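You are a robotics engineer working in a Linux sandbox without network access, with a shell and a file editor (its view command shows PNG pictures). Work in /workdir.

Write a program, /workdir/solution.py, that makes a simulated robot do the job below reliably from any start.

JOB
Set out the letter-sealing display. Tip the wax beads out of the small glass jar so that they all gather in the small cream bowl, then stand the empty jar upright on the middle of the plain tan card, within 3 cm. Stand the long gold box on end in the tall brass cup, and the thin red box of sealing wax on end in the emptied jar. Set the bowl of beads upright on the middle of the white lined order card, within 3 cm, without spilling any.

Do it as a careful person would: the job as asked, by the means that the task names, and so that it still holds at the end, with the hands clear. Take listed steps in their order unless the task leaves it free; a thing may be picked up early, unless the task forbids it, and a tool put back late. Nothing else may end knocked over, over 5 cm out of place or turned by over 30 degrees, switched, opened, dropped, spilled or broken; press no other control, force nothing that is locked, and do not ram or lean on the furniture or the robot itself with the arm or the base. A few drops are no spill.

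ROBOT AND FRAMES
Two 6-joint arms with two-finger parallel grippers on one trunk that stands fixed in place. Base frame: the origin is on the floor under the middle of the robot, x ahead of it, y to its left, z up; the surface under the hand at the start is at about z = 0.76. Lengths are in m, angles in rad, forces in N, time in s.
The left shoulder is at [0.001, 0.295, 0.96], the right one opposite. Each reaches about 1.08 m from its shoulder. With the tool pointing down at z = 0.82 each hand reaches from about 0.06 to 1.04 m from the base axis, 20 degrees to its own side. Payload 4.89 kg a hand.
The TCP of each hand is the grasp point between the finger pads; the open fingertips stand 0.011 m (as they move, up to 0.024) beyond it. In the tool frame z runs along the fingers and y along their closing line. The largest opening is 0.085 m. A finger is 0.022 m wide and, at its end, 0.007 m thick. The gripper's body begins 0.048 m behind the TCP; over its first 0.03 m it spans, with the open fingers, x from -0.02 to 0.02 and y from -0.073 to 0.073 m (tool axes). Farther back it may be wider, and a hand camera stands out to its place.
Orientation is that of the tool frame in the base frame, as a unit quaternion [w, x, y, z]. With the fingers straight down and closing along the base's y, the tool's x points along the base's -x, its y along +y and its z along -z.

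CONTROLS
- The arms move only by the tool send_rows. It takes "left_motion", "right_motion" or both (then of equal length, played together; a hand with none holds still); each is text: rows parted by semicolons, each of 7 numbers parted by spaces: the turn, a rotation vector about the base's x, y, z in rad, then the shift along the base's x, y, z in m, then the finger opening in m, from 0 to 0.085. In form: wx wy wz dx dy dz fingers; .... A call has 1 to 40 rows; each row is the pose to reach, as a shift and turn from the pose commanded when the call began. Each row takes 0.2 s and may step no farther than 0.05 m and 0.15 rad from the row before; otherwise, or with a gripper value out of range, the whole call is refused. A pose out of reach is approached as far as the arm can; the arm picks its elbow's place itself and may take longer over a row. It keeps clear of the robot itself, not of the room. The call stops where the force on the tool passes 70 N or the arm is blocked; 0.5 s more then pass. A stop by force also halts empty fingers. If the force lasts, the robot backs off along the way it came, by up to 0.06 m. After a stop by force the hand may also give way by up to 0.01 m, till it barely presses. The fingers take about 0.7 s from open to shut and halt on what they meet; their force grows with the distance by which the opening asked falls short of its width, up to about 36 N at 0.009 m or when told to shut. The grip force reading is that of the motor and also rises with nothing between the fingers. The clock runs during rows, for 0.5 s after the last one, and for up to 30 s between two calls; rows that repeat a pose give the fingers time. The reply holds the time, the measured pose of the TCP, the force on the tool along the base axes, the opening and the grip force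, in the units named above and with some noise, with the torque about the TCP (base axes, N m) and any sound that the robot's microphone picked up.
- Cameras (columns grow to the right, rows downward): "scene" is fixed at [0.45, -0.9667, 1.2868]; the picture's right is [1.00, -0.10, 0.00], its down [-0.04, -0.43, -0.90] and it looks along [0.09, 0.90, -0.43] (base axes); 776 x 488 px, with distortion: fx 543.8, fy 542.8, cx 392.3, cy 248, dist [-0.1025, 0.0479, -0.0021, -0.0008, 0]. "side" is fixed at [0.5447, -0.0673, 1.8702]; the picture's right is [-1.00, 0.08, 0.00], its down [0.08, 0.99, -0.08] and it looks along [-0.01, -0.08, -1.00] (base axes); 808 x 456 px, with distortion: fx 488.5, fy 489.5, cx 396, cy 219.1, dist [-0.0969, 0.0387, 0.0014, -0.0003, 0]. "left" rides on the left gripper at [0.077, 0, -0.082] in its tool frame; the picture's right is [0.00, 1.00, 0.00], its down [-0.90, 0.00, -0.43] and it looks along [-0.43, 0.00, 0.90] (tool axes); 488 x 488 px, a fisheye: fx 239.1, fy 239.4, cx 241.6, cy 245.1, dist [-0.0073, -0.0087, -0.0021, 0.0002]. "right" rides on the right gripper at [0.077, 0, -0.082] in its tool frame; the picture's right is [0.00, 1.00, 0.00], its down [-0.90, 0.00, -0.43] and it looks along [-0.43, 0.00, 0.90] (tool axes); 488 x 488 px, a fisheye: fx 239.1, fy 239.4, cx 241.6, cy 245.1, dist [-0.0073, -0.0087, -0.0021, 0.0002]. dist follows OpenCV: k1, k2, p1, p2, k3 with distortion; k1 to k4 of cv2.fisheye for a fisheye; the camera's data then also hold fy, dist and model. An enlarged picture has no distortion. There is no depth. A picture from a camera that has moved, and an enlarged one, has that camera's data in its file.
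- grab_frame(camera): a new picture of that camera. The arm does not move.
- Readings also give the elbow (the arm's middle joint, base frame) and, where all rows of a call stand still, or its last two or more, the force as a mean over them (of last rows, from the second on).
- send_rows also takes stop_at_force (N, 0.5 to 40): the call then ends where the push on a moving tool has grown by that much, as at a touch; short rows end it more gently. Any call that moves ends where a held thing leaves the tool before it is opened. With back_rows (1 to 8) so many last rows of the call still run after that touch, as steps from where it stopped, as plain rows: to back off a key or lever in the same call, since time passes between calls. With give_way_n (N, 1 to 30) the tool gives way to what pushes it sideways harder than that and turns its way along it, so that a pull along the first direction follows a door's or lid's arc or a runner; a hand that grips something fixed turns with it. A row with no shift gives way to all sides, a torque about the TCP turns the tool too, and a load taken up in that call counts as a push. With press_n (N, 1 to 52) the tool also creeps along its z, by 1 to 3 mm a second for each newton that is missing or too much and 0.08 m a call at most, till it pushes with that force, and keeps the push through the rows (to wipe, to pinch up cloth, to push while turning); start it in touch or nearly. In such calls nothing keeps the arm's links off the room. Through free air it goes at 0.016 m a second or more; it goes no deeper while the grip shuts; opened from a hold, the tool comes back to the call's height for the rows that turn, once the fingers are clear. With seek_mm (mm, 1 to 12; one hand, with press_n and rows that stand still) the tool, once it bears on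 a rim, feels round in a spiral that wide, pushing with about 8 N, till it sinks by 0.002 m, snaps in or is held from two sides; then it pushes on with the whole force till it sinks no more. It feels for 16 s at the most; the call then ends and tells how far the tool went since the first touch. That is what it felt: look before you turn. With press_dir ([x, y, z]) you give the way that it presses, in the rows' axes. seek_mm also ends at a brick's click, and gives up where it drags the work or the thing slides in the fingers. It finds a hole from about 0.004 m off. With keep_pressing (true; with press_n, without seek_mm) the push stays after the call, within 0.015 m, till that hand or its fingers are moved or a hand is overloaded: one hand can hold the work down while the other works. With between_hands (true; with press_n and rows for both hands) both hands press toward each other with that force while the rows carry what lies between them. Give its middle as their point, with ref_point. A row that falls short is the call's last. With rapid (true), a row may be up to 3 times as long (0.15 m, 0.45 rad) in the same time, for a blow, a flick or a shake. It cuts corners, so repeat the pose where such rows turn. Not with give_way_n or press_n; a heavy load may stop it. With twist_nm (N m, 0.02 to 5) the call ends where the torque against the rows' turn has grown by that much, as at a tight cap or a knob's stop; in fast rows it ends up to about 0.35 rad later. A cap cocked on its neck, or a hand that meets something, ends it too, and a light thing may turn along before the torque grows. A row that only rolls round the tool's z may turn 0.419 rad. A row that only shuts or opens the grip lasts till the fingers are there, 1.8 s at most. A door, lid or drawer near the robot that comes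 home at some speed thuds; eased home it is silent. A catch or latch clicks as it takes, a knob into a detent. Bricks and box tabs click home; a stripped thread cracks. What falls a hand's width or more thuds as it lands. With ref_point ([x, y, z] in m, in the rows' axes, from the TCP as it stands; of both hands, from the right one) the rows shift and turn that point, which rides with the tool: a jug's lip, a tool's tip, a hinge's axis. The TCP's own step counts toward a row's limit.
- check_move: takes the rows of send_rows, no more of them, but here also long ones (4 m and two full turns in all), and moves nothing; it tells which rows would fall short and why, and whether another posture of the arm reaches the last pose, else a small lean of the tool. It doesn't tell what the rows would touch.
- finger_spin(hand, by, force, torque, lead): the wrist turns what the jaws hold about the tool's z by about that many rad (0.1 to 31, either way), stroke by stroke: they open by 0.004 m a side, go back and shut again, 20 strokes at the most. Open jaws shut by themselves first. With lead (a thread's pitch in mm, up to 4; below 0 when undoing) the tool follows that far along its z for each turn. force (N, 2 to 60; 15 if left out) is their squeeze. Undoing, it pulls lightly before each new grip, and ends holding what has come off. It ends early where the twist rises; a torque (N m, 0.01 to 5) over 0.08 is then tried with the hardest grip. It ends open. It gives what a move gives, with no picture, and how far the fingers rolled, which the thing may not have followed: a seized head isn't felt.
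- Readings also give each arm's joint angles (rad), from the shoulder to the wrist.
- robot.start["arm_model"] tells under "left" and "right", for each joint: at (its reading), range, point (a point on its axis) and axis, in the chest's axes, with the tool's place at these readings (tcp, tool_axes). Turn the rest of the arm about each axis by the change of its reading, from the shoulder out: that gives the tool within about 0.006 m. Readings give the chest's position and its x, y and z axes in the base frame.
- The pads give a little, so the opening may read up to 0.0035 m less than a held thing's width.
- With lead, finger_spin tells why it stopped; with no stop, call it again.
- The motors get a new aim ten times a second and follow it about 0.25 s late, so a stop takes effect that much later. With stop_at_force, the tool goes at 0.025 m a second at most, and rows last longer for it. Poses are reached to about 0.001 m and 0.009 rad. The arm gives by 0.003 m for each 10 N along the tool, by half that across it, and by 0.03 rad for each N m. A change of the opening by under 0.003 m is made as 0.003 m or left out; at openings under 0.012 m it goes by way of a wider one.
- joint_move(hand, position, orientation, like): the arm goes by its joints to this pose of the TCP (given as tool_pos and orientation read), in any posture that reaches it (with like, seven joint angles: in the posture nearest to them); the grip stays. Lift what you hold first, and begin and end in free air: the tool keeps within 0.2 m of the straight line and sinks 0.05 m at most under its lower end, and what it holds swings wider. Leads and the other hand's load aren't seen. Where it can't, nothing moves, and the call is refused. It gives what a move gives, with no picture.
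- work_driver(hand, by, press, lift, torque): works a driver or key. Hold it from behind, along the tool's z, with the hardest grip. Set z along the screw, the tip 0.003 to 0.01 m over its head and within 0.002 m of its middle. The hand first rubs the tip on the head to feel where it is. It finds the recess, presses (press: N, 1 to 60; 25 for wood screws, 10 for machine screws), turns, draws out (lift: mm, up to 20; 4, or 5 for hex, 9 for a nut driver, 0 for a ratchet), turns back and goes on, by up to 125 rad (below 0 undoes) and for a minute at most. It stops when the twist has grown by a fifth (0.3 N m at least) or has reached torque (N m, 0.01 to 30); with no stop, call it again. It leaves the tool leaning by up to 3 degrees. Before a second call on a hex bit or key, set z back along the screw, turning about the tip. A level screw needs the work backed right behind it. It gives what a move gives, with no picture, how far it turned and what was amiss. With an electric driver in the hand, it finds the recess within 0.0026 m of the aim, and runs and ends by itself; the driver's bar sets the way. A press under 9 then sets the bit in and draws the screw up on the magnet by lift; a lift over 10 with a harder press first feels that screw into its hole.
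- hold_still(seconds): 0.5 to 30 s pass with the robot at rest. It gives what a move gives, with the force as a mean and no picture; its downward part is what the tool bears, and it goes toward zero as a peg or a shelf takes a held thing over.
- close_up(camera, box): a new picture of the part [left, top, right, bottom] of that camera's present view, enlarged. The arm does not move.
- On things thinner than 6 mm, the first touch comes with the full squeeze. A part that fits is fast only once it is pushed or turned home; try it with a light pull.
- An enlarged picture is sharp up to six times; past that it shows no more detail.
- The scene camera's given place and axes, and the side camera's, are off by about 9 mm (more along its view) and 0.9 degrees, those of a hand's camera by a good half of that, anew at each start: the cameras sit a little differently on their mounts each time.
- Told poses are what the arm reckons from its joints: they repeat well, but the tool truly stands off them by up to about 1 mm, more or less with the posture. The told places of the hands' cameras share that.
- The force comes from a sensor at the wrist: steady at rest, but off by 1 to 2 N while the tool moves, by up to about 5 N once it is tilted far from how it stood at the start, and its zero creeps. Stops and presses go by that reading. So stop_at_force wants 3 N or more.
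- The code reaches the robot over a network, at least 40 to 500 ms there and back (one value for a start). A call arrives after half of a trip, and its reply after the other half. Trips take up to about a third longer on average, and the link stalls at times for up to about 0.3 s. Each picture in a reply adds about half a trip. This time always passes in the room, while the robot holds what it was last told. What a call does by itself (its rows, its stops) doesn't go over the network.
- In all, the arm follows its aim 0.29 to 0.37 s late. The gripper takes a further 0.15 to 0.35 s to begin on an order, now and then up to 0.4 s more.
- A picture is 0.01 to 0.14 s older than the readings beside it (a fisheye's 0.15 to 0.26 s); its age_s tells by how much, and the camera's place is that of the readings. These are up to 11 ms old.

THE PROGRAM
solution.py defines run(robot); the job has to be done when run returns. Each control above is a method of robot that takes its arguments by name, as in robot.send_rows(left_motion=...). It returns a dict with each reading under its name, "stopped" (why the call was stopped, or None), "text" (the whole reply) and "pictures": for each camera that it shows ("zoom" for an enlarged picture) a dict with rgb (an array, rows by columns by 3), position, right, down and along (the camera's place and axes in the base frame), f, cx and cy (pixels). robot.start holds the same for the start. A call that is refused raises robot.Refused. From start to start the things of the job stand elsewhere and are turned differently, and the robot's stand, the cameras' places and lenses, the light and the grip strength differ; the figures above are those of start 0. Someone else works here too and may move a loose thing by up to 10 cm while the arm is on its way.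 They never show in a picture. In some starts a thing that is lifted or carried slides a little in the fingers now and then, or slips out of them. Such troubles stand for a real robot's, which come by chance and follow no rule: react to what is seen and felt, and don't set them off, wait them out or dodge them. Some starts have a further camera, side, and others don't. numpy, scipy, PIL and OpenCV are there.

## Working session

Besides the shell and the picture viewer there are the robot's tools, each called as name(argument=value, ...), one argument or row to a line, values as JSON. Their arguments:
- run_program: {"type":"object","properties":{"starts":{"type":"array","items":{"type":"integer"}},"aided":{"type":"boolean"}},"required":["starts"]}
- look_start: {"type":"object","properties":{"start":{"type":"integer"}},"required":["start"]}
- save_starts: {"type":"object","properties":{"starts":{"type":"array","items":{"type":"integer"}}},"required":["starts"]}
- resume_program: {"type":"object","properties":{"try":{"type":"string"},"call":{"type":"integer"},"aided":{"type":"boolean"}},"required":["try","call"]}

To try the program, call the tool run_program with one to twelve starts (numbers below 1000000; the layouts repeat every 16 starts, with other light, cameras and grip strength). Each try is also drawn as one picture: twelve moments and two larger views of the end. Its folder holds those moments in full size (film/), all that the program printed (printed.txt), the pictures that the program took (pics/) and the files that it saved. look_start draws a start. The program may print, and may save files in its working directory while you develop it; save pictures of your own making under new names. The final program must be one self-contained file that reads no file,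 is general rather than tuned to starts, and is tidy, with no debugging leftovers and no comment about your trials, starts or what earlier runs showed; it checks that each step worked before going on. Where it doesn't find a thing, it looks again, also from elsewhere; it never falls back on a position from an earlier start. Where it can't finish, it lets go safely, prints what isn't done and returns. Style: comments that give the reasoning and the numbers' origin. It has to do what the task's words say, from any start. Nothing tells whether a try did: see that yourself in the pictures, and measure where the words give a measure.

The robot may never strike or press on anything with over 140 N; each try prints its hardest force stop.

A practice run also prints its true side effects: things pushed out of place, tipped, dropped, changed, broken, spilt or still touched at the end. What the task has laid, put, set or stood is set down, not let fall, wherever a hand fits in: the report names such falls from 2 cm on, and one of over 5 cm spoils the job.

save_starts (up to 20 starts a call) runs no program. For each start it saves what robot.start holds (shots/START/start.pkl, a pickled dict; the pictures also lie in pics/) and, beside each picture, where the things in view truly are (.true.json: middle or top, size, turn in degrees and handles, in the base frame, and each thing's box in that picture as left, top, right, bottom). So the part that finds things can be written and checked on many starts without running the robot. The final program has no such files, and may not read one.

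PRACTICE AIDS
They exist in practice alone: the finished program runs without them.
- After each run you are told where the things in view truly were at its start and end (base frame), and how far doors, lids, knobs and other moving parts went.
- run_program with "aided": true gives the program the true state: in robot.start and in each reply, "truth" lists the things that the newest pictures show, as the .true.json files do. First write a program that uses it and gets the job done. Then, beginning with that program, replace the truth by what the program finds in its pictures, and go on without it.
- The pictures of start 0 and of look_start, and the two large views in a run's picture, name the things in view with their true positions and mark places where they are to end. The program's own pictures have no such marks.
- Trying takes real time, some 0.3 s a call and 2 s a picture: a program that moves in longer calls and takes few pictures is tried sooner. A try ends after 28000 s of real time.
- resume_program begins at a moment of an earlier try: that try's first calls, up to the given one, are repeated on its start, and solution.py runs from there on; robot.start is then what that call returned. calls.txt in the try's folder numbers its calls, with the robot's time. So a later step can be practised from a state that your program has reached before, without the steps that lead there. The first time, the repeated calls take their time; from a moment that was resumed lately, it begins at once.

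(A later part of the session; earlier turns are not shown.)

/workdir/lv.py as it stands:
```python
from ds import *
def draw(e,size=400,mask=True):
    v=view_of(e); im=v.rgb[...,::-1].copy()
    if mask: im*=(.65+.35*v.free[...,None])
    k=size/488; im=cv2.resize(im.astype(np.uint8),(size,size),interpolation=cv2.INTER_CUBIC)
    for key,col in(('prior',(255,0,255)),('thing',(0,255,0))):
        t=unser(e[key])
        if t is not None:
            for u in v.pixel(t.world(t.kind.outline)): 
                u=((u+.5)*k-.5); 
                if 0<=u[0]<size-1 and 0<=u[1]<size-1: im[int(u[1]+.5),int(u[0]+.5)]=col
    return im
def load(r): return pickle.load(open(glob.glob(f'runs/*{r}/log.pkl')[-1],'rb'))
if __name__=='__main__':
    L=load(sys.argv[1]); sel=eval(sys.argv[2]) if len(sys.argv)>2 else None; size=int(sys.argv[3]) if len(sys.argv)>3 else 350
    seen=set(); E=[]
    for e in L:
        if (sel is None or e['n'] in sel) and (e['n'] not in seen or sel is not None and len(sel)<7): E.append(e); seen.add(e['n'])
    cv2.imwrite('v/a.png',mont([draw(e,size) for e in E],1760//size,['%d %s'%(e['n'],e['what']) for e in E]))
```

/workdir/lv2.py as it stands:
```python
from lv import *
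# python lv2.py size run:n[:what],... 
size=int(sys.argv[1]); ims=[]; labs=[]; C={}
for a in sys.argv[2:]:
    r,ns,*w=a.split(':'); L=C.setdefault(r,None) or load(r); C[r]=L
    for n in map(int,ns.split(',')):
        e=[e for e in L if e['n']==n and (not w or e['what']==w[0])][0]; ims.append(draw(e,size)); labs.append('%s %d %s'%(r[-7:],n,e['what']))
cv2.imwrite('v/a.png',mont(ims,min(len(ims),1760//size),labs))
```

run_program(
  starts=[204,205,206,207,208,209,210,211,212,213,214,215],
)

```text
start 204: the program ran to its end; ended at 668 s after 315 calls; force stops 0; side effects: none; picture: runs/033_start204/film.png
truly, at the start (base frame, m): wax bead jar middle [0.277, -0.183, 0.802], turned 46.0 degrees; small bowl middle [0.291, -0.044, 0.784], turned 16.0 degrees; kraft card middle [0.5, 0.08, 0.76], turned -93.0 degrees; gold sticker box middle [0.817, 0.133, 0.775], turned -92.0 degrees; brass cup top [0.974, -0.027, 0.764], turned -90.0 degrees; sealing wax box middle [0.812, 0.172, 0.783], turned -90.0 degrees; bead jar top [0.277, -0.183, 0.764], turned 46.0 degrees; order card middle [0.7, -0.155, 0.76], turned -88.0 degrees; paste pot lid middle [0.77, -0.45, 0.787], turned -90.0 degrees; small print middle [0.694, -0.32, 0.761], its own corners [[0.625, -0.278, 0.76], [0.628, -0.367, 0.76], [0.763, -0.363, 0.76], [0.76, -0.273, 0.76]], 100% lying open; paste pot middle [0.77, -0.45, 0.775], turned -90.0 degrees; backing card middle [0.54, -0.31, 0.761], turned -92.0 degrees; postal scale middle [0.615, -0.55, 0.769], turned -90.0 degrees; sticker pack middle [0.582, 0.282, 0.825], turned -90.0 degrees; water jug middle [0.925, -0.455, 0.865], turned -90.0 degrees; sticker pack middle [0.609, 0.284, 0.822], turned -90.0 degrees
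truly, at the end (base frame, m): wax bead jar middle [0.277, -0.183, 0.802], turned 46.0 degrees; small bowl middle [0.291, -0.044, 0.784], turned 16.0 degrees; kraft card middle [0.5, 0.08, 0.76], turned -93.0 degrees; gold sticker box middle [0.817, 0.133, 0.775], turned -92.0 degrees; brass cup top [0.974, -0.027, 0.764], turned -90.0 degrees; sealing wax box middle [0.812, 0.172, 0.783], turned -90.0 degrees; bead jar top [0.277, -0.183, 0.764], turned 46.0 degrees; order card middle [0.7, -0.155, 0.76], turned -88.0 degrees; wrapping cloth middle [0.339, -0.531, 0.76], its own corners [[0.183, -0.372, 0.761], [0.181, -0.675, 0.761], [0.485, -0.683, 0.761], [0.487, -0.381, 0.761]], 100% lying open; postal scale tare button middle [0.529, -0.605, 0.779], slid to -0.0 (shut 0.0, open 0.002); sticker pack middle [0.496, 0.295, 0.817], turned -90.0 degrees; sticker pack middle [0.524, 0.3, 0.819], turned -90.0 degrees; sticker pack middle [0.538, 0.305, 0.821], turned -90.0 degrees; sticker pack middle [0.552, 0.313, 0.817], turned -90.0 degrees
truly, parts that move: postal scale tare button slides from 0 (shut) to 2 (open) mm: -0 at the start, -0 to -0 on the way, -0 at the end; stamp frame slides from 0 (shut) to 14 (open) mm: -0 at the start, -0 to -0 on the way, -0 at the end
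Mishap: the order card isn't to be seen
Mishap: the order card isn't to be seen
Mishap: the order card isn't to be seen
Mishap: the order card isn't to be seen
Not done: beads to bowl, jar to tan card, gold box to cup, red box to jar, bowl to order card, finding the order card

start 205: the program ran to its end; ended at 506 s after 247 calls; force stops 0; side effects: none; picture: runs/033_start205/film.png
truly, at the start (base frame, m): wax bead jar middle [0.266, -0.093, 0.802], turned 160.0 degrees; small bowl middle [0.38, -0.084, 0.784], turned -2.0 degrees; kraft card middle [0.5, 0.08, 0.76], turned -93.0 degrees; gold sticker box middle [0.817, 0.133, 0.775], turned -92.0 degrees; brass cup top [0.974, -0.027, 0.764], turned -90.0 degrees; sealing wax box middle [0.812, 0.172, 0.783], turned -90.0 degrees; bead jar top [0.266, -0.093, 0.764], turned 160.0 degrees; order card middle [0.7, -0.155, 0.76], turned -88.0 degrees; sticker pack middle [0.582, 0.282, 0.825], turned -90.0 degrees; sticker pack middle [0.538, 0.305, 0.821], turned -90.0 degrees; sticker pack middle [0.609, 0.284, 0.822], turned -90.0 degrees; sticker pack middle [0.524, 0.3, 0.819], turned -90.0 degrees; sticker pack middle [0.595, 0.295, 0.819], turned -90.0 degrees; sticker pack middle [0.566, 0.298, 0.817], turned -90.0 degrees; sticker pack middle [0.552, 0.313, 0.817], turned -90.0 degrees; sticker pack middle [0.496, 0.295, 0.817], turned -90.0 degrees
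truly, at the end (base frame, m): wax bead jar middle [0.498, 0.08, 0.803], turned 171.0 degrees; small bowl middle [0.7, -0.155, 0.785], turned -28.0 degrees; kraft card middle [0.5, 0.08, 0.76], turned -93.0 degrees; gold sticker box middle [0.982, -0.027, 0.814], turned 89.0 degrees; brass cup top [0.974, -0.027, 0.764], turned -90.0 degrees; sealing wax box middle [0.499, 0.08, 0.819], turned -162.0 degrees; bead jar top [0.498, 0.08, 0.765], turned 171.0 degrees; order card middle [0.7, -0.155, 0.76], turned -88.0 degrees; wrapping cloth middle [0.339, -0.531, 0.76], its own corners [[0.183, -0.372, 0.761], [0.181, -0.675, 0.761], [0.485, -0.683, 0.761], [0.487, -0.381, 0.761]], 100% lying open; postal scale tare button middle [0.529, -0.605, 0.779], slid to -0.0 (shut 0.0, open 0.002); sticker pack middle [0.496, 0.295, 0.817], turned -90.0 degrees; sticker pack middle [0.524, 0.3, 0.819], turned -90.0 degrees; sticker pack middle [0.538, 0.305, 0.821], turned -90.0 degrees; sticker pack middle [0.552, 0.313, 0.817], turned -90.0 degrees
truly, parts that move: stamp frame slides from 0 (shut) to 14 (open) mm: -0 at the start, -0 to -0 on the way, -0 at the end; postal scale tare button slides from 0 (shut) to 2 (open) mm: -0 at the start, -0 to -0 on the way, -0 at the end

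start 206: the program ran to its end; ended at 480 s after 228 calls; force stops 0; side effects: none; picture: runs/033_start206/film.png
truly, at the start (base frame, m): wax bead jar middle [0.468, -0.075, 0.802], turned 6.0 degrees; small bowl middle [0.341, -0.002, 0.784], turned -25.0 degrees; kraft card middle [0.55, 0.13, 0.76], turned -93.0 degrees; gold sticker box middle [0.859, 0.02, 0.775], turned -179.0 degrees; brass cup top [0.951, -0.032, 0.764], turned 179.0 degrees; sealing wax box middle [0.862, 0.222, 0.783], turned -90.0 degrees; bead jar top [0.468, -0.075, 0.764], turned 6.0 degrees; order card middle [0.75, -0.105, 0.76], turned -88.0 degrees; sticker pack middle [0.546, 0.345, 0.817], turned -90.0 degrees; sticker pack middle [0.632, 0.332, 0.825], turned -90.0 degrees; sticker pack middle [0.574, 0.35, 0.819], turned -90.0 degrees; sticker pack middle [0.588, 0.355, 0.821], turned -90.0 degrees; sticker pack middle [0.616, 0.348, 0.817], turned -90.0 degrees; sticker pack middle [0.659, 0.334, 0.822], turned -90.0 degrees; sticker pack middle [0.602, 0.363, 0.817], turned -90.0 degrees; sticker pack middle [0.645, 0.345, 0.819], turned -90.0 degrees
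truly, at the end (base frame, m): wax bead jar middle [0.548, 0.131, 0.803], turned 113.0 degrees; small bowl middle [0.75, -0.104, 0.785], turned -62.0 degrees; kraft card middle [0.55, 0.13, 0.76], turned -93.0 degrees; gold sticker box middle [0.958, -0.031, 0.814], turned 90.0 degrees; brass cup top [0.951, -0.032, 0.764], turned 179.0 degrees; sealing wax box middle [0.549, 0.128, 0.819], turned -162.0 degrees; bead jar top [0.548, 0.131, 0.765], turned 113.0 degrees; order card middle [0.75, -0.105, 0.76], turned -88.0 degrees; wrapping cloth middle [0.389, -0.481, 0.76], its own corners [[0.233, -0.322, 0.761], [0.231, -0.625, 0.761], [0.535, -0.633, 0.761], [0.537, -0.331, 0.761]], 100% lying open; sticker pack middle [0.546, 0.345, 0.817], turned -90.0 degrees; sticker pack middle [0.574, 0.35, 0.819], turned -90.0 degrees; postal scale tare button middle [0.579, -0.555, 0.779], slid to -0.0 (shut 0.0, open 0.002); sticker pack middle [0.588, 0.355, 0.821], turned -90.0 degrees; sticker pack middle [0.602, 0.363, 0.817], turned -90.0 degrees
truly, parts that move: postal scale tare button slides from 0 (shut) to 2 (open) mm: -0 at the start, -0 to -0 on the way, -0 at the end; stamp frame slides from 0 (shut) to 14 (open) mm: -0 at the start, -0 to -0 on the way, -0 at the end

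start 207: the program ran to its end; ended at 440 s after 235 calls; force stops 0; side effects: none; picture: runs/033_start207/film.png
truly, at the start (base frame, m): wax bead jar middle [0.402, -0.22, 0.802], turned 37.0 degrees; small bowl middle [0.294, 0.041, 0.784], turned -77.0 degrees; kraft card middle [0.5, 0.13, 0.76], turned -93.0 degrees; gold sticker box middle [0.817, 0.183, 0.775], turned -92.0 degrees; brass cup top [0.974, 0.023, 0.764], turned -90.0 degrees; sealing wax box middle [0.804, 0.065, 0.783], turned -4.0 degrees; bead jar top [0.402, -0.22, 0.764], turned 37.0 degrees; order card middle [0.7, -0.105, 0.76], turned -88.0 degrees; sticker pack middle [0.582, 0.332, 0.825], turned -90.0 degrees; sticker pack middle [0.609, 0.334, 0.822], turned -90.0 degrees; sticker pack middle [0.524, 0.35, 0.819], turned -90.0 degrees; sticker pack middle [0.538, 0.355, 0.821], turned -90.0 degrees; sticker pack middle [0.496, 0.345, 0.817], turned -90.0 degrees; sticker pack middle [0.566, 0.348, 0.817], turned -90.0 degrees; sticker pack middle [0.595, 0.345, 0.819], turned -90.0 degrees; sticker pack middle [0.552, 0.363, 0.817], turned -90.0 degrees
truly, at the end (base frame, m): wax bead jar middle [0.5, 0.131, 0.803], turned 1.0 degrees; small bowl middle [0.699, -0.105, 0.785], turned -124.0 degrees; kraft card middle [0.5, 0.13, 0.76], turned -93.0 degrees; gold sticker box middle [0.976, 0.024, 0.814], turned 88.0 degrees; brass cup top [0.974, 0.023, 0.764], turned -90.0 degrees; sealing wax box middle [0.496, 0.132, 0.819], turned -6.0 degrees; bead jar top [0.5, 0.131, 0.765], turned 1.0 degrees; order card middle [0.7, -0.105, 0.76], turned -88.0 degrees; wrapping cloth middle [0.339, -0.481, 0.76], its own corners [[0.183, -0.322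, 0.761], [0.181, -0.625, 0.761], [0.485, -0.633, 0.761], [0.487, -0.331, 0.761]], 100% lying open; sticker pack middle [0.496, 0.345, 0.817], turned -90.0 degrees; postal scale tare button middle [0.529, -0.555, 0.779], slid to -0.0 (shut 0.0, open 0.002); sticker pack middle [0.524, 0.35, 0.819], turned -90.0 degrees; sticker pack middle [0.538, 0.355, 0.821], turned -90.0 degrees; sticker pack middle [0.552, 0.363, 0.817], turned -90.0 degrees; sticker pack middle [0.566, 0.348, 0.817], turned -90.0 degrees; sticker pack middle [0.582, 0.332, 0.825], turned -90.0 degrees
truly, parts that move: stamp frame slides from 0 (shut) to 14 (open) mm: -0 at the start, -0 to -0 on the way, -0 at the end; postal scale tare button slides from 0 (shut) to 2 (open) mm: -0 at the start, -0 to -0 on the way, -0 at the end

start 208: the program ran to its end; ended at 415 s after 247 calls; force stops 0; side effects: none; picture: runs/033_start208/film.png
truly, at the start (base frame, m): wax bead jar middle [0.408, -0.303, 0.802], turned 60.0 degrees; small bowl middle [0.336, -0.167, 0.784], turned 78.0 degrees; kraft card middle [0.55, 0.03, 0.76], turned -93.0 degrees; gold sticker box middle [0.867, 0.083, 0.775], turned -92.0 degrees; brass cup top [1.024, -0.077, 0.764], turned -90.0 degrees; sealing wax box middle [0.887, -0.027, 0.783], turned 8.0 degrees; bead jar top [0.408, -0.303, 0.764], turned 60.0 degrees; order card middle [0.75, -0.205, 0.76], turned -88.0 degrees; backing card middle [0.59, -0.36, 0.761], turned -92.0 degrees; postal scale middle [0.665, -0.6, 0.769], turned -90.0 degrees; postal scale tare button middle [0.579, -0.655, 0.779], slid to -0.0 (shut 0.0, open 0.002); sticker pack middle [0.546, 0.245, 0.817], turned -90.0 degrees; small print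 middle [0.744, -0.37, 0.761], its own corners [[0.675, -0.327, 0.76], [0.678, -0.417, 0.76], [0.813, -0.413, 0.76], [0.81, -0.323, 0.76]], 100% lying open; sticker pack middle [0.574, 0.25, 0.819], turned -90.0 degrees; sticker pack middle [0.588, 0.255, 0.821], turned -90.0 degrees; ink pad middle [0.59, -0.23, 0.768], turned -90.0 degrees
truly, at the end (base frame, m): wax bead jar middle [0.549, 0.031, 0.803], turned 46.0 degrees; small bowl middle [0.749, -0.204, 0.785], turned 18.0 degrees; kraft card middle [0.55, 0.03, 0.76], turned -93.0 degrees; gold sticker box middle [1.031, -0.076, 0.814], turned 101.0 degrees; brass cup top [1.024, -0.077, 0.764], turned -90.0 degrees; sealing wax box middle [0.551, 0.029, 0.819], turned 30.0 degrees; bead jar top [0.549, 0.031, 0.765], turned 46.0 degrees; order card middle [0.75, -0.205, 0.76], turned -88.0 degrees; wrapping cloth middle [0.389, -0.581, 0.76], its own corners [[0.233, -0.422, 0.761], [0.231, -0.725, 0.761], [0.535, -0.733, 0.761], [0.537, -0.431, 0.761]], 100% lying open
truly, parts that move: postal scale tare button slides from 0 (shut) to 2 (open) mm: -0 at the start, -0 to -0 on the way, -0 at the end; stamp frame slides from 0 (shut) to 14 (open) mm: -0 at the start, -0 to -0 on the way, -0 at the end

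start 209: the program ran to its end; ended at 519 s after 252 calls; force stops 0; side effects: none; picture: runs/033_start209/film.png
truly, at the start (base frame, m): wax bead jar middle [0.372, -0.21, 0.802], turned 49.0 degrees; small bowl middle [0.371, 0.079, 0.784], turned 124.0 degrees; kraft card middle [0.5, 0.08, 0.76], turned -93.0 degrees; gold sticker box middle [0.817, 0.133, 0.775], turned -92.0 degrees; brass cup top [0.974, -0.027, 0.764], turned -90.0 degrees; sealing wax box middle [0.812, 0.172, 0.783], turned -90.0 degrees; bead jar top [0.372, -0.21, 0.764], turned 49.0 degrees; order card middle [0.7, -0.155, 0.76], turned -88.0 degrees; sticker pack middle [0.582, 0.282, 0.825], turned -90.0 degrees; sticker pack middle [0.538, 0.305, 0.821], turned -90.0 degrees; sticker pack middle [0.524, 0.3, 0.819], turned -90.0 degrees; sticker pack middle [0.496, 0.295, 0.817], turned -90.0 degrees; sticker pack middle [0.609, 0.284, 0.822], turned -90.0 degrees; sticker pack middle [0.566, 0.298, 0.817], turned -90.0 degrees; sticker pack middle [0.595, 0.295, 0.819], turned -90.0 degrees; sticker pack middle [0.552, 0.313, 0.817], turned -90.0 degrees
truly, at the end (base frame, m): wax bead jar middle [0.501, 0.078, 0.803], turned 37.0 degrees; small bowl middle [0.702, -0.157, 0.785], turned 88.0 degrees; kraft card middle [0.5, 0.08, 0.76], turned -93.0 degrees; gold sticker box middle [0.982, -0.027, 0.814], turned 89.0 degrees; brass cup top [0.974, -0.027, 0.764], turned -90.0 degrees; sealing wax box middle [0.502, 0.079, 0.819], turned 162.0 degrees; bead jar top [0.501, 0.078, 0.765], turned 37.0 degrees; order card middle [0.7, -0.155, 0.76], turned -88.0 degrees; wrapping cloth middle [0.339, -0.531, 0.76], its own corners [[0.183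, -0.372, 0.761], [0.181, -0.675, 0.761], [0.485, -0.683, 0.761], [0.487, -0.381, 0.761]], 100% lying open; postal scale tare button middle [0.529, -0.605, 0.779], slid to -0.0 (shut 0.0, open 0.002); sticker pack middle [0.496, 0.295, 0.817], turned -90.0 degrees; sticker pack middle [0.524, 0.3, 0.819], turned -90.0 degrees; sticker pack middle [0.538, 0.305, 0.821], turned -90.0 degrees; sticker pack middle [0.552, 0.313, 0.817], turned -90.0 degrees
truly, parts that move: stamp frame slides from 0 (shut) to 14 (open) mm: -0 at the start, -0 to -0 on the way, -0 at the end; postal scale tare button slides from 0 (shut) to 2 (open) mm: -0 at the start, -0 to -0 on the way, -0 at the end

start 210: the program ran to its end; ended at 537 s after 248 calls; force stops 0; side effects: none; picture: runs/033_start210/film.png
truly, at the start (base frame, m): wax bead jar middle [0.375, -0.347, 0.802], turned -123.0 degrees; small bowl middle [0.337, -0.056, 0.784], turned -24.0 degrees; kraft card middle [0.5, 0.03, 0.76], turned -93.0 degrees; gold sticker box middle [0.817, 0.083, 0.775], turned -92.0 degrees; brass cup top [0.974, -0.077, 0.764], turned -90.0 degrees; sealing wax box middle [0.812, 0.122, 0.783], turned -90.0 degrees; bead jar top [0.375, -0.347, 0.764], turned -123.0 degrees; order card middle [0.7, -0.205, 0.76], turned -88.0 degrees; sticker pack middle [0.582, 0.232, 0.825], turned -90.0 degrees; sticker pack middle [0.538, 0.255, 0.821], turned -90.0 degrees; sticker pack middle [0.524, 0.25, 0.819], turned -90.0 degrees; sticker pack middle [0.609, 0.234, 0.822], turned -90.0 degrees; sticker pack middle [0.566, 0.248, 0.817], turned -90.0 degrees; sticker pack middle [0.496, 0.245, 0.817], turned -90.0 degrees; sticker pack middle [0.595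, 0.245, 0.819], turned -90.0 degrees; sticker pack middle [0.552, 0.263, 0.817], turned -90.0 degrees
truly, at the end (base frame, m): wax bead jar middle [0.499, 0.031, 0.803], turned -123.0 degrees; small bowl middle [0.701, -0.204, 0.785], turned -71.0 degrees; kraft card middle [0.5, 0.03, 0.76], turned -93.0 degrees; gold sticker box middle [0.98, -0.079, 0.814], turned 89.0 degrees; brass cup top [0.974, -0.077, 0.764], turned -90.0 degrees; sealing wax box middle [0.5, 0.031, 0.819], turned 162.0 degrees; bead jar top [0.499, 0.031, 0.765], turned -123.0 degrees; order card middle [0.7, -0.205, 0.76], turned -88.0 degrees; wrapping cloth middle [0.339, -0.581, 0.76], its own corners [[0.183, -0.422, 0.761], [0.181, -0.725, 0.761], [0.485, -0.733, 0.761], [0.487, -0.431, 0.761]], 100% lying open; postal scale tare button middle [0.529, -0.655, 0.779], slid to -0.0 (shut 0.0, open 0.002)
truly, parts that move: postal scale tare button slides from 0 (shut) to 2 (open) mm: -0 at the start, -0 to -0 on the way, -0 at the end; stamp frame slides from 0 (shut) to 14 (open) mm: -0 at the start, -0 to -0 on the way, -0 at the end; top pink notebook cover turns from 0 (shut) to 180 (open) degrees: -0 at the start, -0 to -0 on the way, -0 at the end

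start 211: the program ran to its end; ended at 423 s after 235 calls; force stops 0; side effects: none; picture: runs/033_start211/film.png
truly, at the start (base frame, m): wax bead jar middle [0.398, -0.371, 0.802], turned -176.0 degrees; small bowl middle [0.376, -0.196, 0.784], turned -156.0 degrees; kraft card middle [0.55, -0.02, 0.76], turned -93.0 degrees; gold sticker box middle [0.87, -0.053, 0.775], turned 6.0 degrees; brass cup top [1.024, -0.127, 0.764], turned -90.0 degrees; sealing wax box middle [0.862, 0.072, 0.783], turned -90.0 degrees; bead jar top [0.398, -0.371, 0.764], turned -176.0 degrees; order card middle [0.75, -0.255, 0.76], turned -88.0 degrees; sticker pack middle [0.546, 0.195, 0.817], turned -90.0 degrees; backing card middle [0.59, -0.41, 0.761], turned -92.0 degrees; sticker pack middle [0.574, 0.2, 0.819], turned -90.0 degrees; sticker pack middle [0.588, 0.205, 0.821], turned -90.0 degrees; sticker pack middle [0.632, 0.182, 0.825], turned -90.0 degrees; sticker pack middle [0.602, 0.213, 0.817], turned -90.0 degrees; sticker pack middle [0.616, 0.198, 0.817], turned -90.0 degrees; sticker pack middle [0.645, 0.195, 0.819], turned -90.0 degrees
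truly, at the end (base frame, m): wax bead jar middle [0.551, -0.02, 0.803], turned -164.0 degrees; small bowl middle [0.749, -0.256, 0.785], turned 158.0 degrees; kraft card middle [0.55, -0.02, 0.76], turned -93.0 degrees; gold sticker box middle [1.031, -0.126, 0.814], turned 101.0 degrees; brass cup top [1.024, -0.127, 0.764], turned -90.0 degrees; sealing wax box middle [0.551, -0.021, 0.819], turned -150.0 degrees; bead jar top [0.551, -0.02, 0.765], turned -164.0 degrees; order card middle [0.75, -0.255, 0.76], turned -88.0 degrees; wrapping cloth middle [0.389, -0.631, 0.76], its own corners [[0.233, -0.472, 0.761], [0.231, -0.775, 0.761], [0.535, -0.783, 0.761], [0.537, -0.481, 0.761]], 100% lying open
truly, parts that move: postal scale tare button slides from 0 (shut) to 2 (open) mm: -0 at the start, -0 to -0 on the way, -0 at the end; stamp frame slides from 0 (shut) to 14 (open) mm: -0 at the start, -0 to -0 on the way, -0 at the end; top pink notebook cover turns from 0 (shut) to 180 (open) degrees: -0 at the start, -0 to -0 on the way, -0 at the end

start 212: the program ran to its end; ended at 702 s after 309 calls; force stops 0; side effects: none; picture: runs/033_start212/film.png
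truly, at the start (base frame, m): wax bead jar middle [0.332, -0.214, 0.802], turned -44.0 degrees; small bowl middle [0.315, -0.095, 0.784], turned 96.0 degrees; kraft card middle [0.5, 0.08, 0.76], turned -93.0 degrees; gold sticker box middle [0.817, 0.133, 0.775], turned -92.0 degrees; brass cup top [0.974, -0.027, 0.764], turned -90.0 degrees; sealing wax box middle [0.812, 0.172, 0.783], turned -90.0 degrees; bead jar top [0.332, -0.214, 0.764], turned -44.0 degrees; order card middle [0.7, -0.155, 0.76], turned -88.0 degrees; sticker pack middle [0.582, 0.282, 0.825], turned -90.0 degrees; sticker pack middle [0.538, 0.305, 0.821], turned -90.0 degrees; sticker pack middle [0.524, 0.3, 0.819], turned -90.0 degrees; sticker pack middle [0.496, 0.295, 0.817], turned -90.0 degrees; sticker pack middle [0.609, 0.284, 0.822], turned -90.0 degrees; sticker pack middle [0.566, 0.298, 0.817], turned -90.0 degrees; sticker pack middle [0.595, 0.295, 0.819], turned -90.0 degrees; sticker pack middle [0.552, 0.313, 0.817], turned -90.0 degrees
truly, at the end (base frame, m): wax bead jar middle [0.498, 0.08, 0.803], turned -28.0 degrees; small bowl middle [0.7, -0.154, 0.785], turned 48.0 degrees; kraft card middle [0.5, 0.08, 0.76], turned -93.0 degrees; gold sticker box middle [0.981, -0.028, 0.814], turned 88.0 degrees; brass cup top [0.974, -0.027, 0.764], turned -90.0 degrees; sealing wax box middle [0.498, 0.08, 0.819], turned 174.0 degrees; bead jar top [0.498, 0.08, 0.765], turned -28.0 degrees; order card middle [0.7, -0.155, 0.76], turned -88.0 degrees; wrapping cloth middle [0.339, -0.531, 0.76], its own corners [[0.183, -0.372, 0.761], [0.181, -0.675, 0.761], [0.485, -0.683, 0.761], [0.487, -0.381, 0.761]], 100% lying open; postal scale tare button middle [0.529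, -0.605, 0.779], slid to -0.0 (shut 0.0, open 0.002); sticker pack middle [0.496, 0.295, 0.817], turned -90.0 degrees; sticker pack middle [0.524, 0.3, 0.819], turned -90.0 degrees; sticker pack middle [0.538, 0.305, 0.821], turned -90.0 degrees; sticker pack middle [0.552, 0.313, 0.817], turned -90.0 degrees
truly, parts that move: stamp frame slides from 0 (shut) to 14 (open) mm: -0 at the start, -0 to -0 on the way, -0 at the end; postal scale tare button slides from 0 (shut) to 2 (open) mm: -0 at the start, -0 to -0 on the way, -0 at the end
Mishap: the right arm stopped: stopped in row 7 (right hand): the held thing left the tool; the commanded pose is now the measured one

start 213: the program ran to its end; ended at 463 s after 250 calls; force stops 0; side effects: none; picture: runs/033_start213/film.png
truly, at the start (base frame, m): wax bead jar middle [0.357, -0.213, 0.802], turned -75.0 degrees; small bowl middle [0.346, 0.091, 0.784], turned -26.0 degrees; kraft card middle [0.5, 0.18, 0.76], turned -93.0 degrees; gold sticker box middle [0.817, 0.233, 0.775], turned -92.0 degrees; brass cup top [0.974, 0.073, 0.764], turned -90.0 degrees; sealing wax box middle [0.812, 0.272, 0.783], turned -90.0 degrees; bead jar top [0.357, -0.213, 0.764], turned -75.0 degrees; order card middle [0.7, -0.055, 0.76], turned -88.0 degrees; sticker pack middle [0.582, 0.382, 0.825], turned -90.0 degrees; sticker pack middle [0.609, 0.384, 0.822], turned -90.0 degrees; sticker pack middle [0.538, 0.405, 0.821], turned -90.0 degrees; sticker pack middle [0.524, 0.4, 0.819], turned -90.0 degrees; sticker pack middle [0.566, 0.398, 0.817], turned -90.0 degrees; sticker pack middle [0.595, 0.395, 0.819], turned -90.0 degrees; sticker pack middle [0.496, 0.395, 0.817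], turned -90.0 degrees; sticker pack middle [0.552, 0.413, 0.817], turned -90.0 degrees
truly, at the end (base frame, m): wax bead jar middle [0.5, 0.184, 0.803], turned -159.0 degrees; small bowl middle [0.7, -0.053, 0.785], turned -60.0 degrees; kraft card middle [0.5, 0.18, 0.76], turned -93.0 degrees; gold sticker box middle [0.982, 0.073, 0.814], turned 90.0 degrees; brass cup top [0.974, 0.073, 0.764], turned -90.0 degrees; sealing wax box middle [0.502, 0.184, 0.819], turned -162.0 degrees; bead jar top [0.5, 0.183, 0.765], turned -159.0 degrees; order card middle [0.7, -0.055, 0.76], turned -88.0 degrees; sticker pack middle [0.496, 0.395, 0.817], turned -90.0 degrees; sticker pack middle [0.524, 0.4, 0.819], turned -90.0 degrees; sticker pack middle [0.538, 0.405, 0.821], turned -90.0 degrees; wrapping cloth middle [0.339, -0.431, 0.76], its own corners [[0.183, -0.272, 0.761], [0.181, -0.575, 0.761], [0.485, -0.583, 0.761], [0.487, -0.281, 0.761]], 100% lying open; sticker pack middle [0.552, 0.413, 0.817], turned -90.0 degrees; sticker pack middle [0.566, 0.398, 0.817], turned -90.0 degrees; sticker pack middle [0.582, 0.382, 0.825], turned -90.0 degrees; sticker pack middle [0.595, 0.395, 0.819], turned -90.0 degrees
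truly, parts that move: postal scale tare button slides from 0 (shut) to 2 (open) mm: -0 at the start, -0 to -0 on the way, -0 at the end; stamp frame slides from 0 (shut) to 14 (open) mm: -0 at the start, -0 to -0 on the way, -0 at the end; second small drawer slides from 0 (shut) to 50 (open) mm: 0 at the start, 0 to 0 on the way, 0 at the end

start 214: the program ran to its end; ended at 527 s after 267 calls; force stops 0; side effects: none; picture: runs/033_start214/film.png
truly, at the start (base frame, m): wax bead jar middle [0.382, -0.141, 0.802], turned -137.0 degrees; small bowl middle [0.321, 0.156, 0.784], turned 63.0 degrees; kraft card middle [0.5, 0.18, 0.76], turned -93.0 degrees; gold sticker box middle [0.816, 0.125, 0.775], turned -169.0 degrees; brass cup top [0.974, 0.073, 0.764], turned -90.0 degrees; sealing wax box middle [0.812, 0.272, 0.783], turned -90.0 degrees; bead jar top [0.382, -0.141, 0.764], turned -137.0 degrees; order card middle [0.7, -0.055, 0.76], turned -88.0 degrees; sticker pack middle [0.582, 0.382, 0.825], turned -90.0 degrees; sticker pack middle [0.538, 0.405, 0.821], turned -90.0 degrees; sticker pack middle [0.524, 0.4, 0.819], turned -90.0 degrees; sticker pack middle [0.496, 0.395, 0.817], turned -90.0 degrees; sticker pack middle [0.566, 0.398, 0.817], turned -90.0 degrees; sticker pack middle [0.552, 0.413, 0.817], turned -90.0 degrees; sticker pack middle [0.595, 0.395, 0.819], turned -90.0 degrees; sticker pack middle [0.609, 0.384, 0.822], turned -90.0 degrees
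truly, at the end (base frame, m): wax bead jar middle [0.502, 0.183, 0.803], turned 115.0 degrees; small bowl middle [0.7, -0.054, 0.785], turned 25.0 degrees; kraft card middle [0.5, 0.18, 0.76], turned -93.0 degrees; gold sticker box middle [0.981, 0.072, 0.814], turned -90.0 degrees; brass cup top [0.974, 0.073, 0.764], turned -90.0 degrees; sealing wax box middle [0.503, 0.18, 0.819], turned -162.0 degrees; bead jar top [0.502, 0.183, 0.765], turned 115.0 degrees; order card middle [0.7, -0.055, 0.76], turned -88.0 degrees; sticker pack middle [0.496, 0.395, 0.817], turned -90.0 degrees; sticker pack middle [0.524, 0.4, 0.819], turned -90.0 degrees; sticker pack middle [0.538, 0.405, 0.821], turned -90.0 degrees; wrapping cloth middle [0.339, -0.431, 0.76], its own corners [[0.183, -0.272, 0.761], [0.181, -0.575, 0.761], [0.485, -0.583, 0.761], [0.487, -0.281, 0.761]], 100% lying open; sticker pack middle [0.552, 0.413, 0.817], turned -90.0 degrees; postal scale tare button middle [0.529, -0.505, 0.779], slid to -0.0 (shut 0.0, open 0.002); sticker pack middle [0.566, 0.398, 0.817], turned -90.0 degrees; sticker pack middle [0.582, 0.382, 0.825], turned -90.0 degrees
truly, parts that move: postal scale tare button slides from 0 (shut) to 2 (open) mm: -0 at the start, -0 to -0 on the way, -0 at the end; stamp frame slides from 0 (shut) to 14 (open) mm: -0 at the start, -0 to -0 on the way, -0 at the end; second small drawer slides from 0 (shut) to 50 (open) mm: 0 at the start, 0 to 0 on the way, 0 at the end
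Mishap: the gold box isn't where it was

start 215: the program ran to its end; ended at 534 s after 247 calls; force stops 0; side effects: none; picture: runs/033_start215/film.png
truly, at the start (base frame, m): wax bead jar middle [0.284, -0.266, 0.802], turned -153.0 degrees; small bowl middle [0.363, 0.016, 0.784], turned -97.0 degrees; kraft card middle [0.5, 0.08, 0.76], turned -93.0 degrees; gold sticker box middle [0.817, 0.133, 0.775], turned -92.0 degrees; brass cup top [0.974, -0.027, 0.764], turned -90.0 degrees; sealing wax box middle [0.812, 0.172, 0.783], turned -90.0 degrees; bead jar top [0.284, -0.266, 0.764], turned -153.0 degrees; order card middle [0.7, -0.155, 0.76], turned -88.0 degrees; backing card middle [0.54, -0.31, 0.761], turned -92.0 degrees; ink pad middle [0.54, -0.18, 0.768], turned -90.0 degrees; sticker pack middle [0.582, 0.282, 0.825], turned -90.0 degrees; sticker pack middle [0.538, 0.305, 0.821], turned -90.0 degrees; sticker pack middle [0.524, 0.3, 0.819], turned -90.0 degrees; sticker pack middle [0.609, 0.284, 0.822], turned -90.0 degrees; sticker pack middle [0.496, 0.295, 0.817], turned -90.0 degrees; sticker pack middle [0.566, 0.298, 0.817], turned -90.0 degrees
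truly, at the end (base frame, m): wax bead jar middle [0.501, 0.079, 0.803], turned 146.0 degrees; small bowl middle [0.701, -0.146, 0.785], turned -135.0 degrees; kraft card middle [0.5, 0.08, 0.76], turned -93.0 degrees; gold sticker box middle [0.981, -0.028, 0.814], turned 90.0 degrees; brass cup top [0.974, -0.027, 0.764], turned -90.0 degrees; sealing wax box middle [0.501, 0.08, 0.819], turned 162.0 degrees; bead jar top [0.501, 0.079, 0.765], turned 146.0 degrees; order card middle [0.7, -0.155, 0.76], turned -88.0 degrees; wrapping cloth middle [0.339, -0.531, 0.76], its own corners [[0.183, -0.372, 0.761], [0.181, -0.675, 0.761], [0.485, -0.683, 0.761], [0.487, -0.381, 0.761]], 100% lying open; postal scale tare button middle [0.529, -0.605, 0.779], slid to -0.0 (shut 0.0, open 0.002); sticker pack middle [0.496, 0.295, 0.817], turned -90.0 degrees; sticker pack middle [0.524, 0.3, 0.819], turned -90.0 degrees; sticker pack middle [0.538, 0.305, 0.821], turned -90.0 degrees; sticker pack middle [0.552, 0.313, 0.817], turned -90.0 degrees
truly, parts that move: wrapping drawer slides from 0 (shut) to 300 (open) mm: 0 at the start, 0 to 0 on the way, 0 at the end; stamp frame slides from 0 (shut) to 14 (open) mm: -0 at the start, -0 to -0 on the way, -0 at the end; postal scale tare button slides from 0 (shut) to 2 (open) mm: -0 at the start, -0 to -0 on the way, -0 at the end
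```

```bash
cd /workdir; head -26 runs/033_start204/log.txt | cut -c1-100; python - <<'E'
import pickle
L=pickle.load(open('runs/033_start204/log.pkl','rb')); print([e['n'] for e in L][:10])
E
cat t56_?.txt | python -c "
import sys,numpy as np
R=[l.split() for l in sys.stdin]; A=np.array([r[1:] for r in R],float); print(len(A))
for k in range(7): print(np.sort(A[:,3*k])[:6],np.sort(A[:,3*k+1])[-4:],np.sort(A[:,3*k+2])[-4:], np.sort(A[:,3*k]-A[:,3*k+2])[:3].round(2))"
python lv2.py 440 033_start204:$(grep seek runs/033_start204/log.txt | head -4 | cut -d' ' -f1 | tr -d '#' | paste -sd,)
```

```text
#58 t105 found jar [ 0.276  -0.1841  0.8025] s0.77
#58 t105 found bowl [ 0.2919 -0.0443  0.7845] s0.93
#58 t105 found cup [ 0.9749 -0.0289  0.764 ] s0.98
#58 t105 found tan card [0.499  0.0787 0.7605] s1.00
#58 t105 found order card [ 0.4387 -0.4589  0.7605] s0.23
#58 t105 found gold box [0.816  0.1318 0.7755] s1.00
#58 t105 found red box [0.8109 0.1713 0.783 ] s1.00
#63 t138 seek jar [ 0.2777 -0.1827  0.8025] s1.00
#67 t143 seek order card [ 0.4385 -0.458   0.7605] s0.21
#71 t149 seek order card [ 0.4385 -0.458   0.7605] s0.21
#75 t155 seek order card [ 0.2499 -0.4297  0.7605] s0.22
#79 t161 seek order card [ 0.4385 -0.458   0.7605] s0.21
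#83 t168 seek order card [ 0.4385 -0.4581  0.7605] s0.21
#87 t174 seek order card [ 0.4385 -0.458   0.7605] s0.21
#91 t181 seek order card [ 0.4384 -0.4581  0.7605] s0.21
#95 t189 seek order card [ 0.4384 -0.4581  0.7605] s0.21
#99 t198 seek order card [ 0.4384 -0.4581  0.7605] s0.21
#103 t208 seek order card [ 0.4384 -0.4581  0.7605] s0.21
#107 t216 seek order card [ 0.4384 -0.4581  0.7605] s0.21
#111 t225 seek order card [ 0.4384 -0.4581  0.7605] s0.21
#115 t236 seek order card [ 0.4384 -0.4581  0.7605] s0.21
#119 t244 seek order card [ 0.4384 -0.4581  0.7605] s0.21
#124 t260 seek order card [ 0.4384 -0.4581  0.7605] s0.21
#124 t260 TROUBLE the order card isn't to be seen
#130 t274 seek order card [ 0.4386 -0.4583  0.7605] s0.20
#134 t280 seek order card [ 0.4386 -0.4583  0.7605] s0.20
[63, 67, 71, 75, 79, 83, 87, 91, 95, 99]
94
[0.95 0.96 0.97 0.97 0.97 0.97] [2.  2.3 2.4 2.5] [0.63 0.64 0.65 0.68] [0.32 0.35 0.36]
[0.9  0.9  0.91 0.93 0.93 0.93] [2.  2.4 2.5 2.9] [0.69 0.69 0.7  0.71] [0.29 0.3  0.3 ]
[0.81 1.   1.   1.   1.   1.  ] [2.1 2.2 2.3 2.4] [0.66 0.7  0.7  0.73] [0.27 0.3  0.3 ]
[1. 1. 1. 1. 1. 1.] [1.5 1.6 1.9 2.7] [0.72 0.73 0.73 0.76] [0.24 0.27 0.27]
[0.94 1.   1.   1.   1.   1.  ] [2.4 2.5 2.5 2.6] [0.82 0.82 0.85 0.85] [0.15 0.15 0.17]
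[0.91 0.93 0.95 0.95 0.95 0.95] [2.2 2.3 3.1 3.1] [0.39 0.39 0.41 0.43] [0.54 0.55 0.6 ]
[1. 1. 1. 1. 1. 1.] [2.  2.1 2.1 2.1] [0.55 0.56 0.56 0.57] [0.43 0.44 0.44]
```

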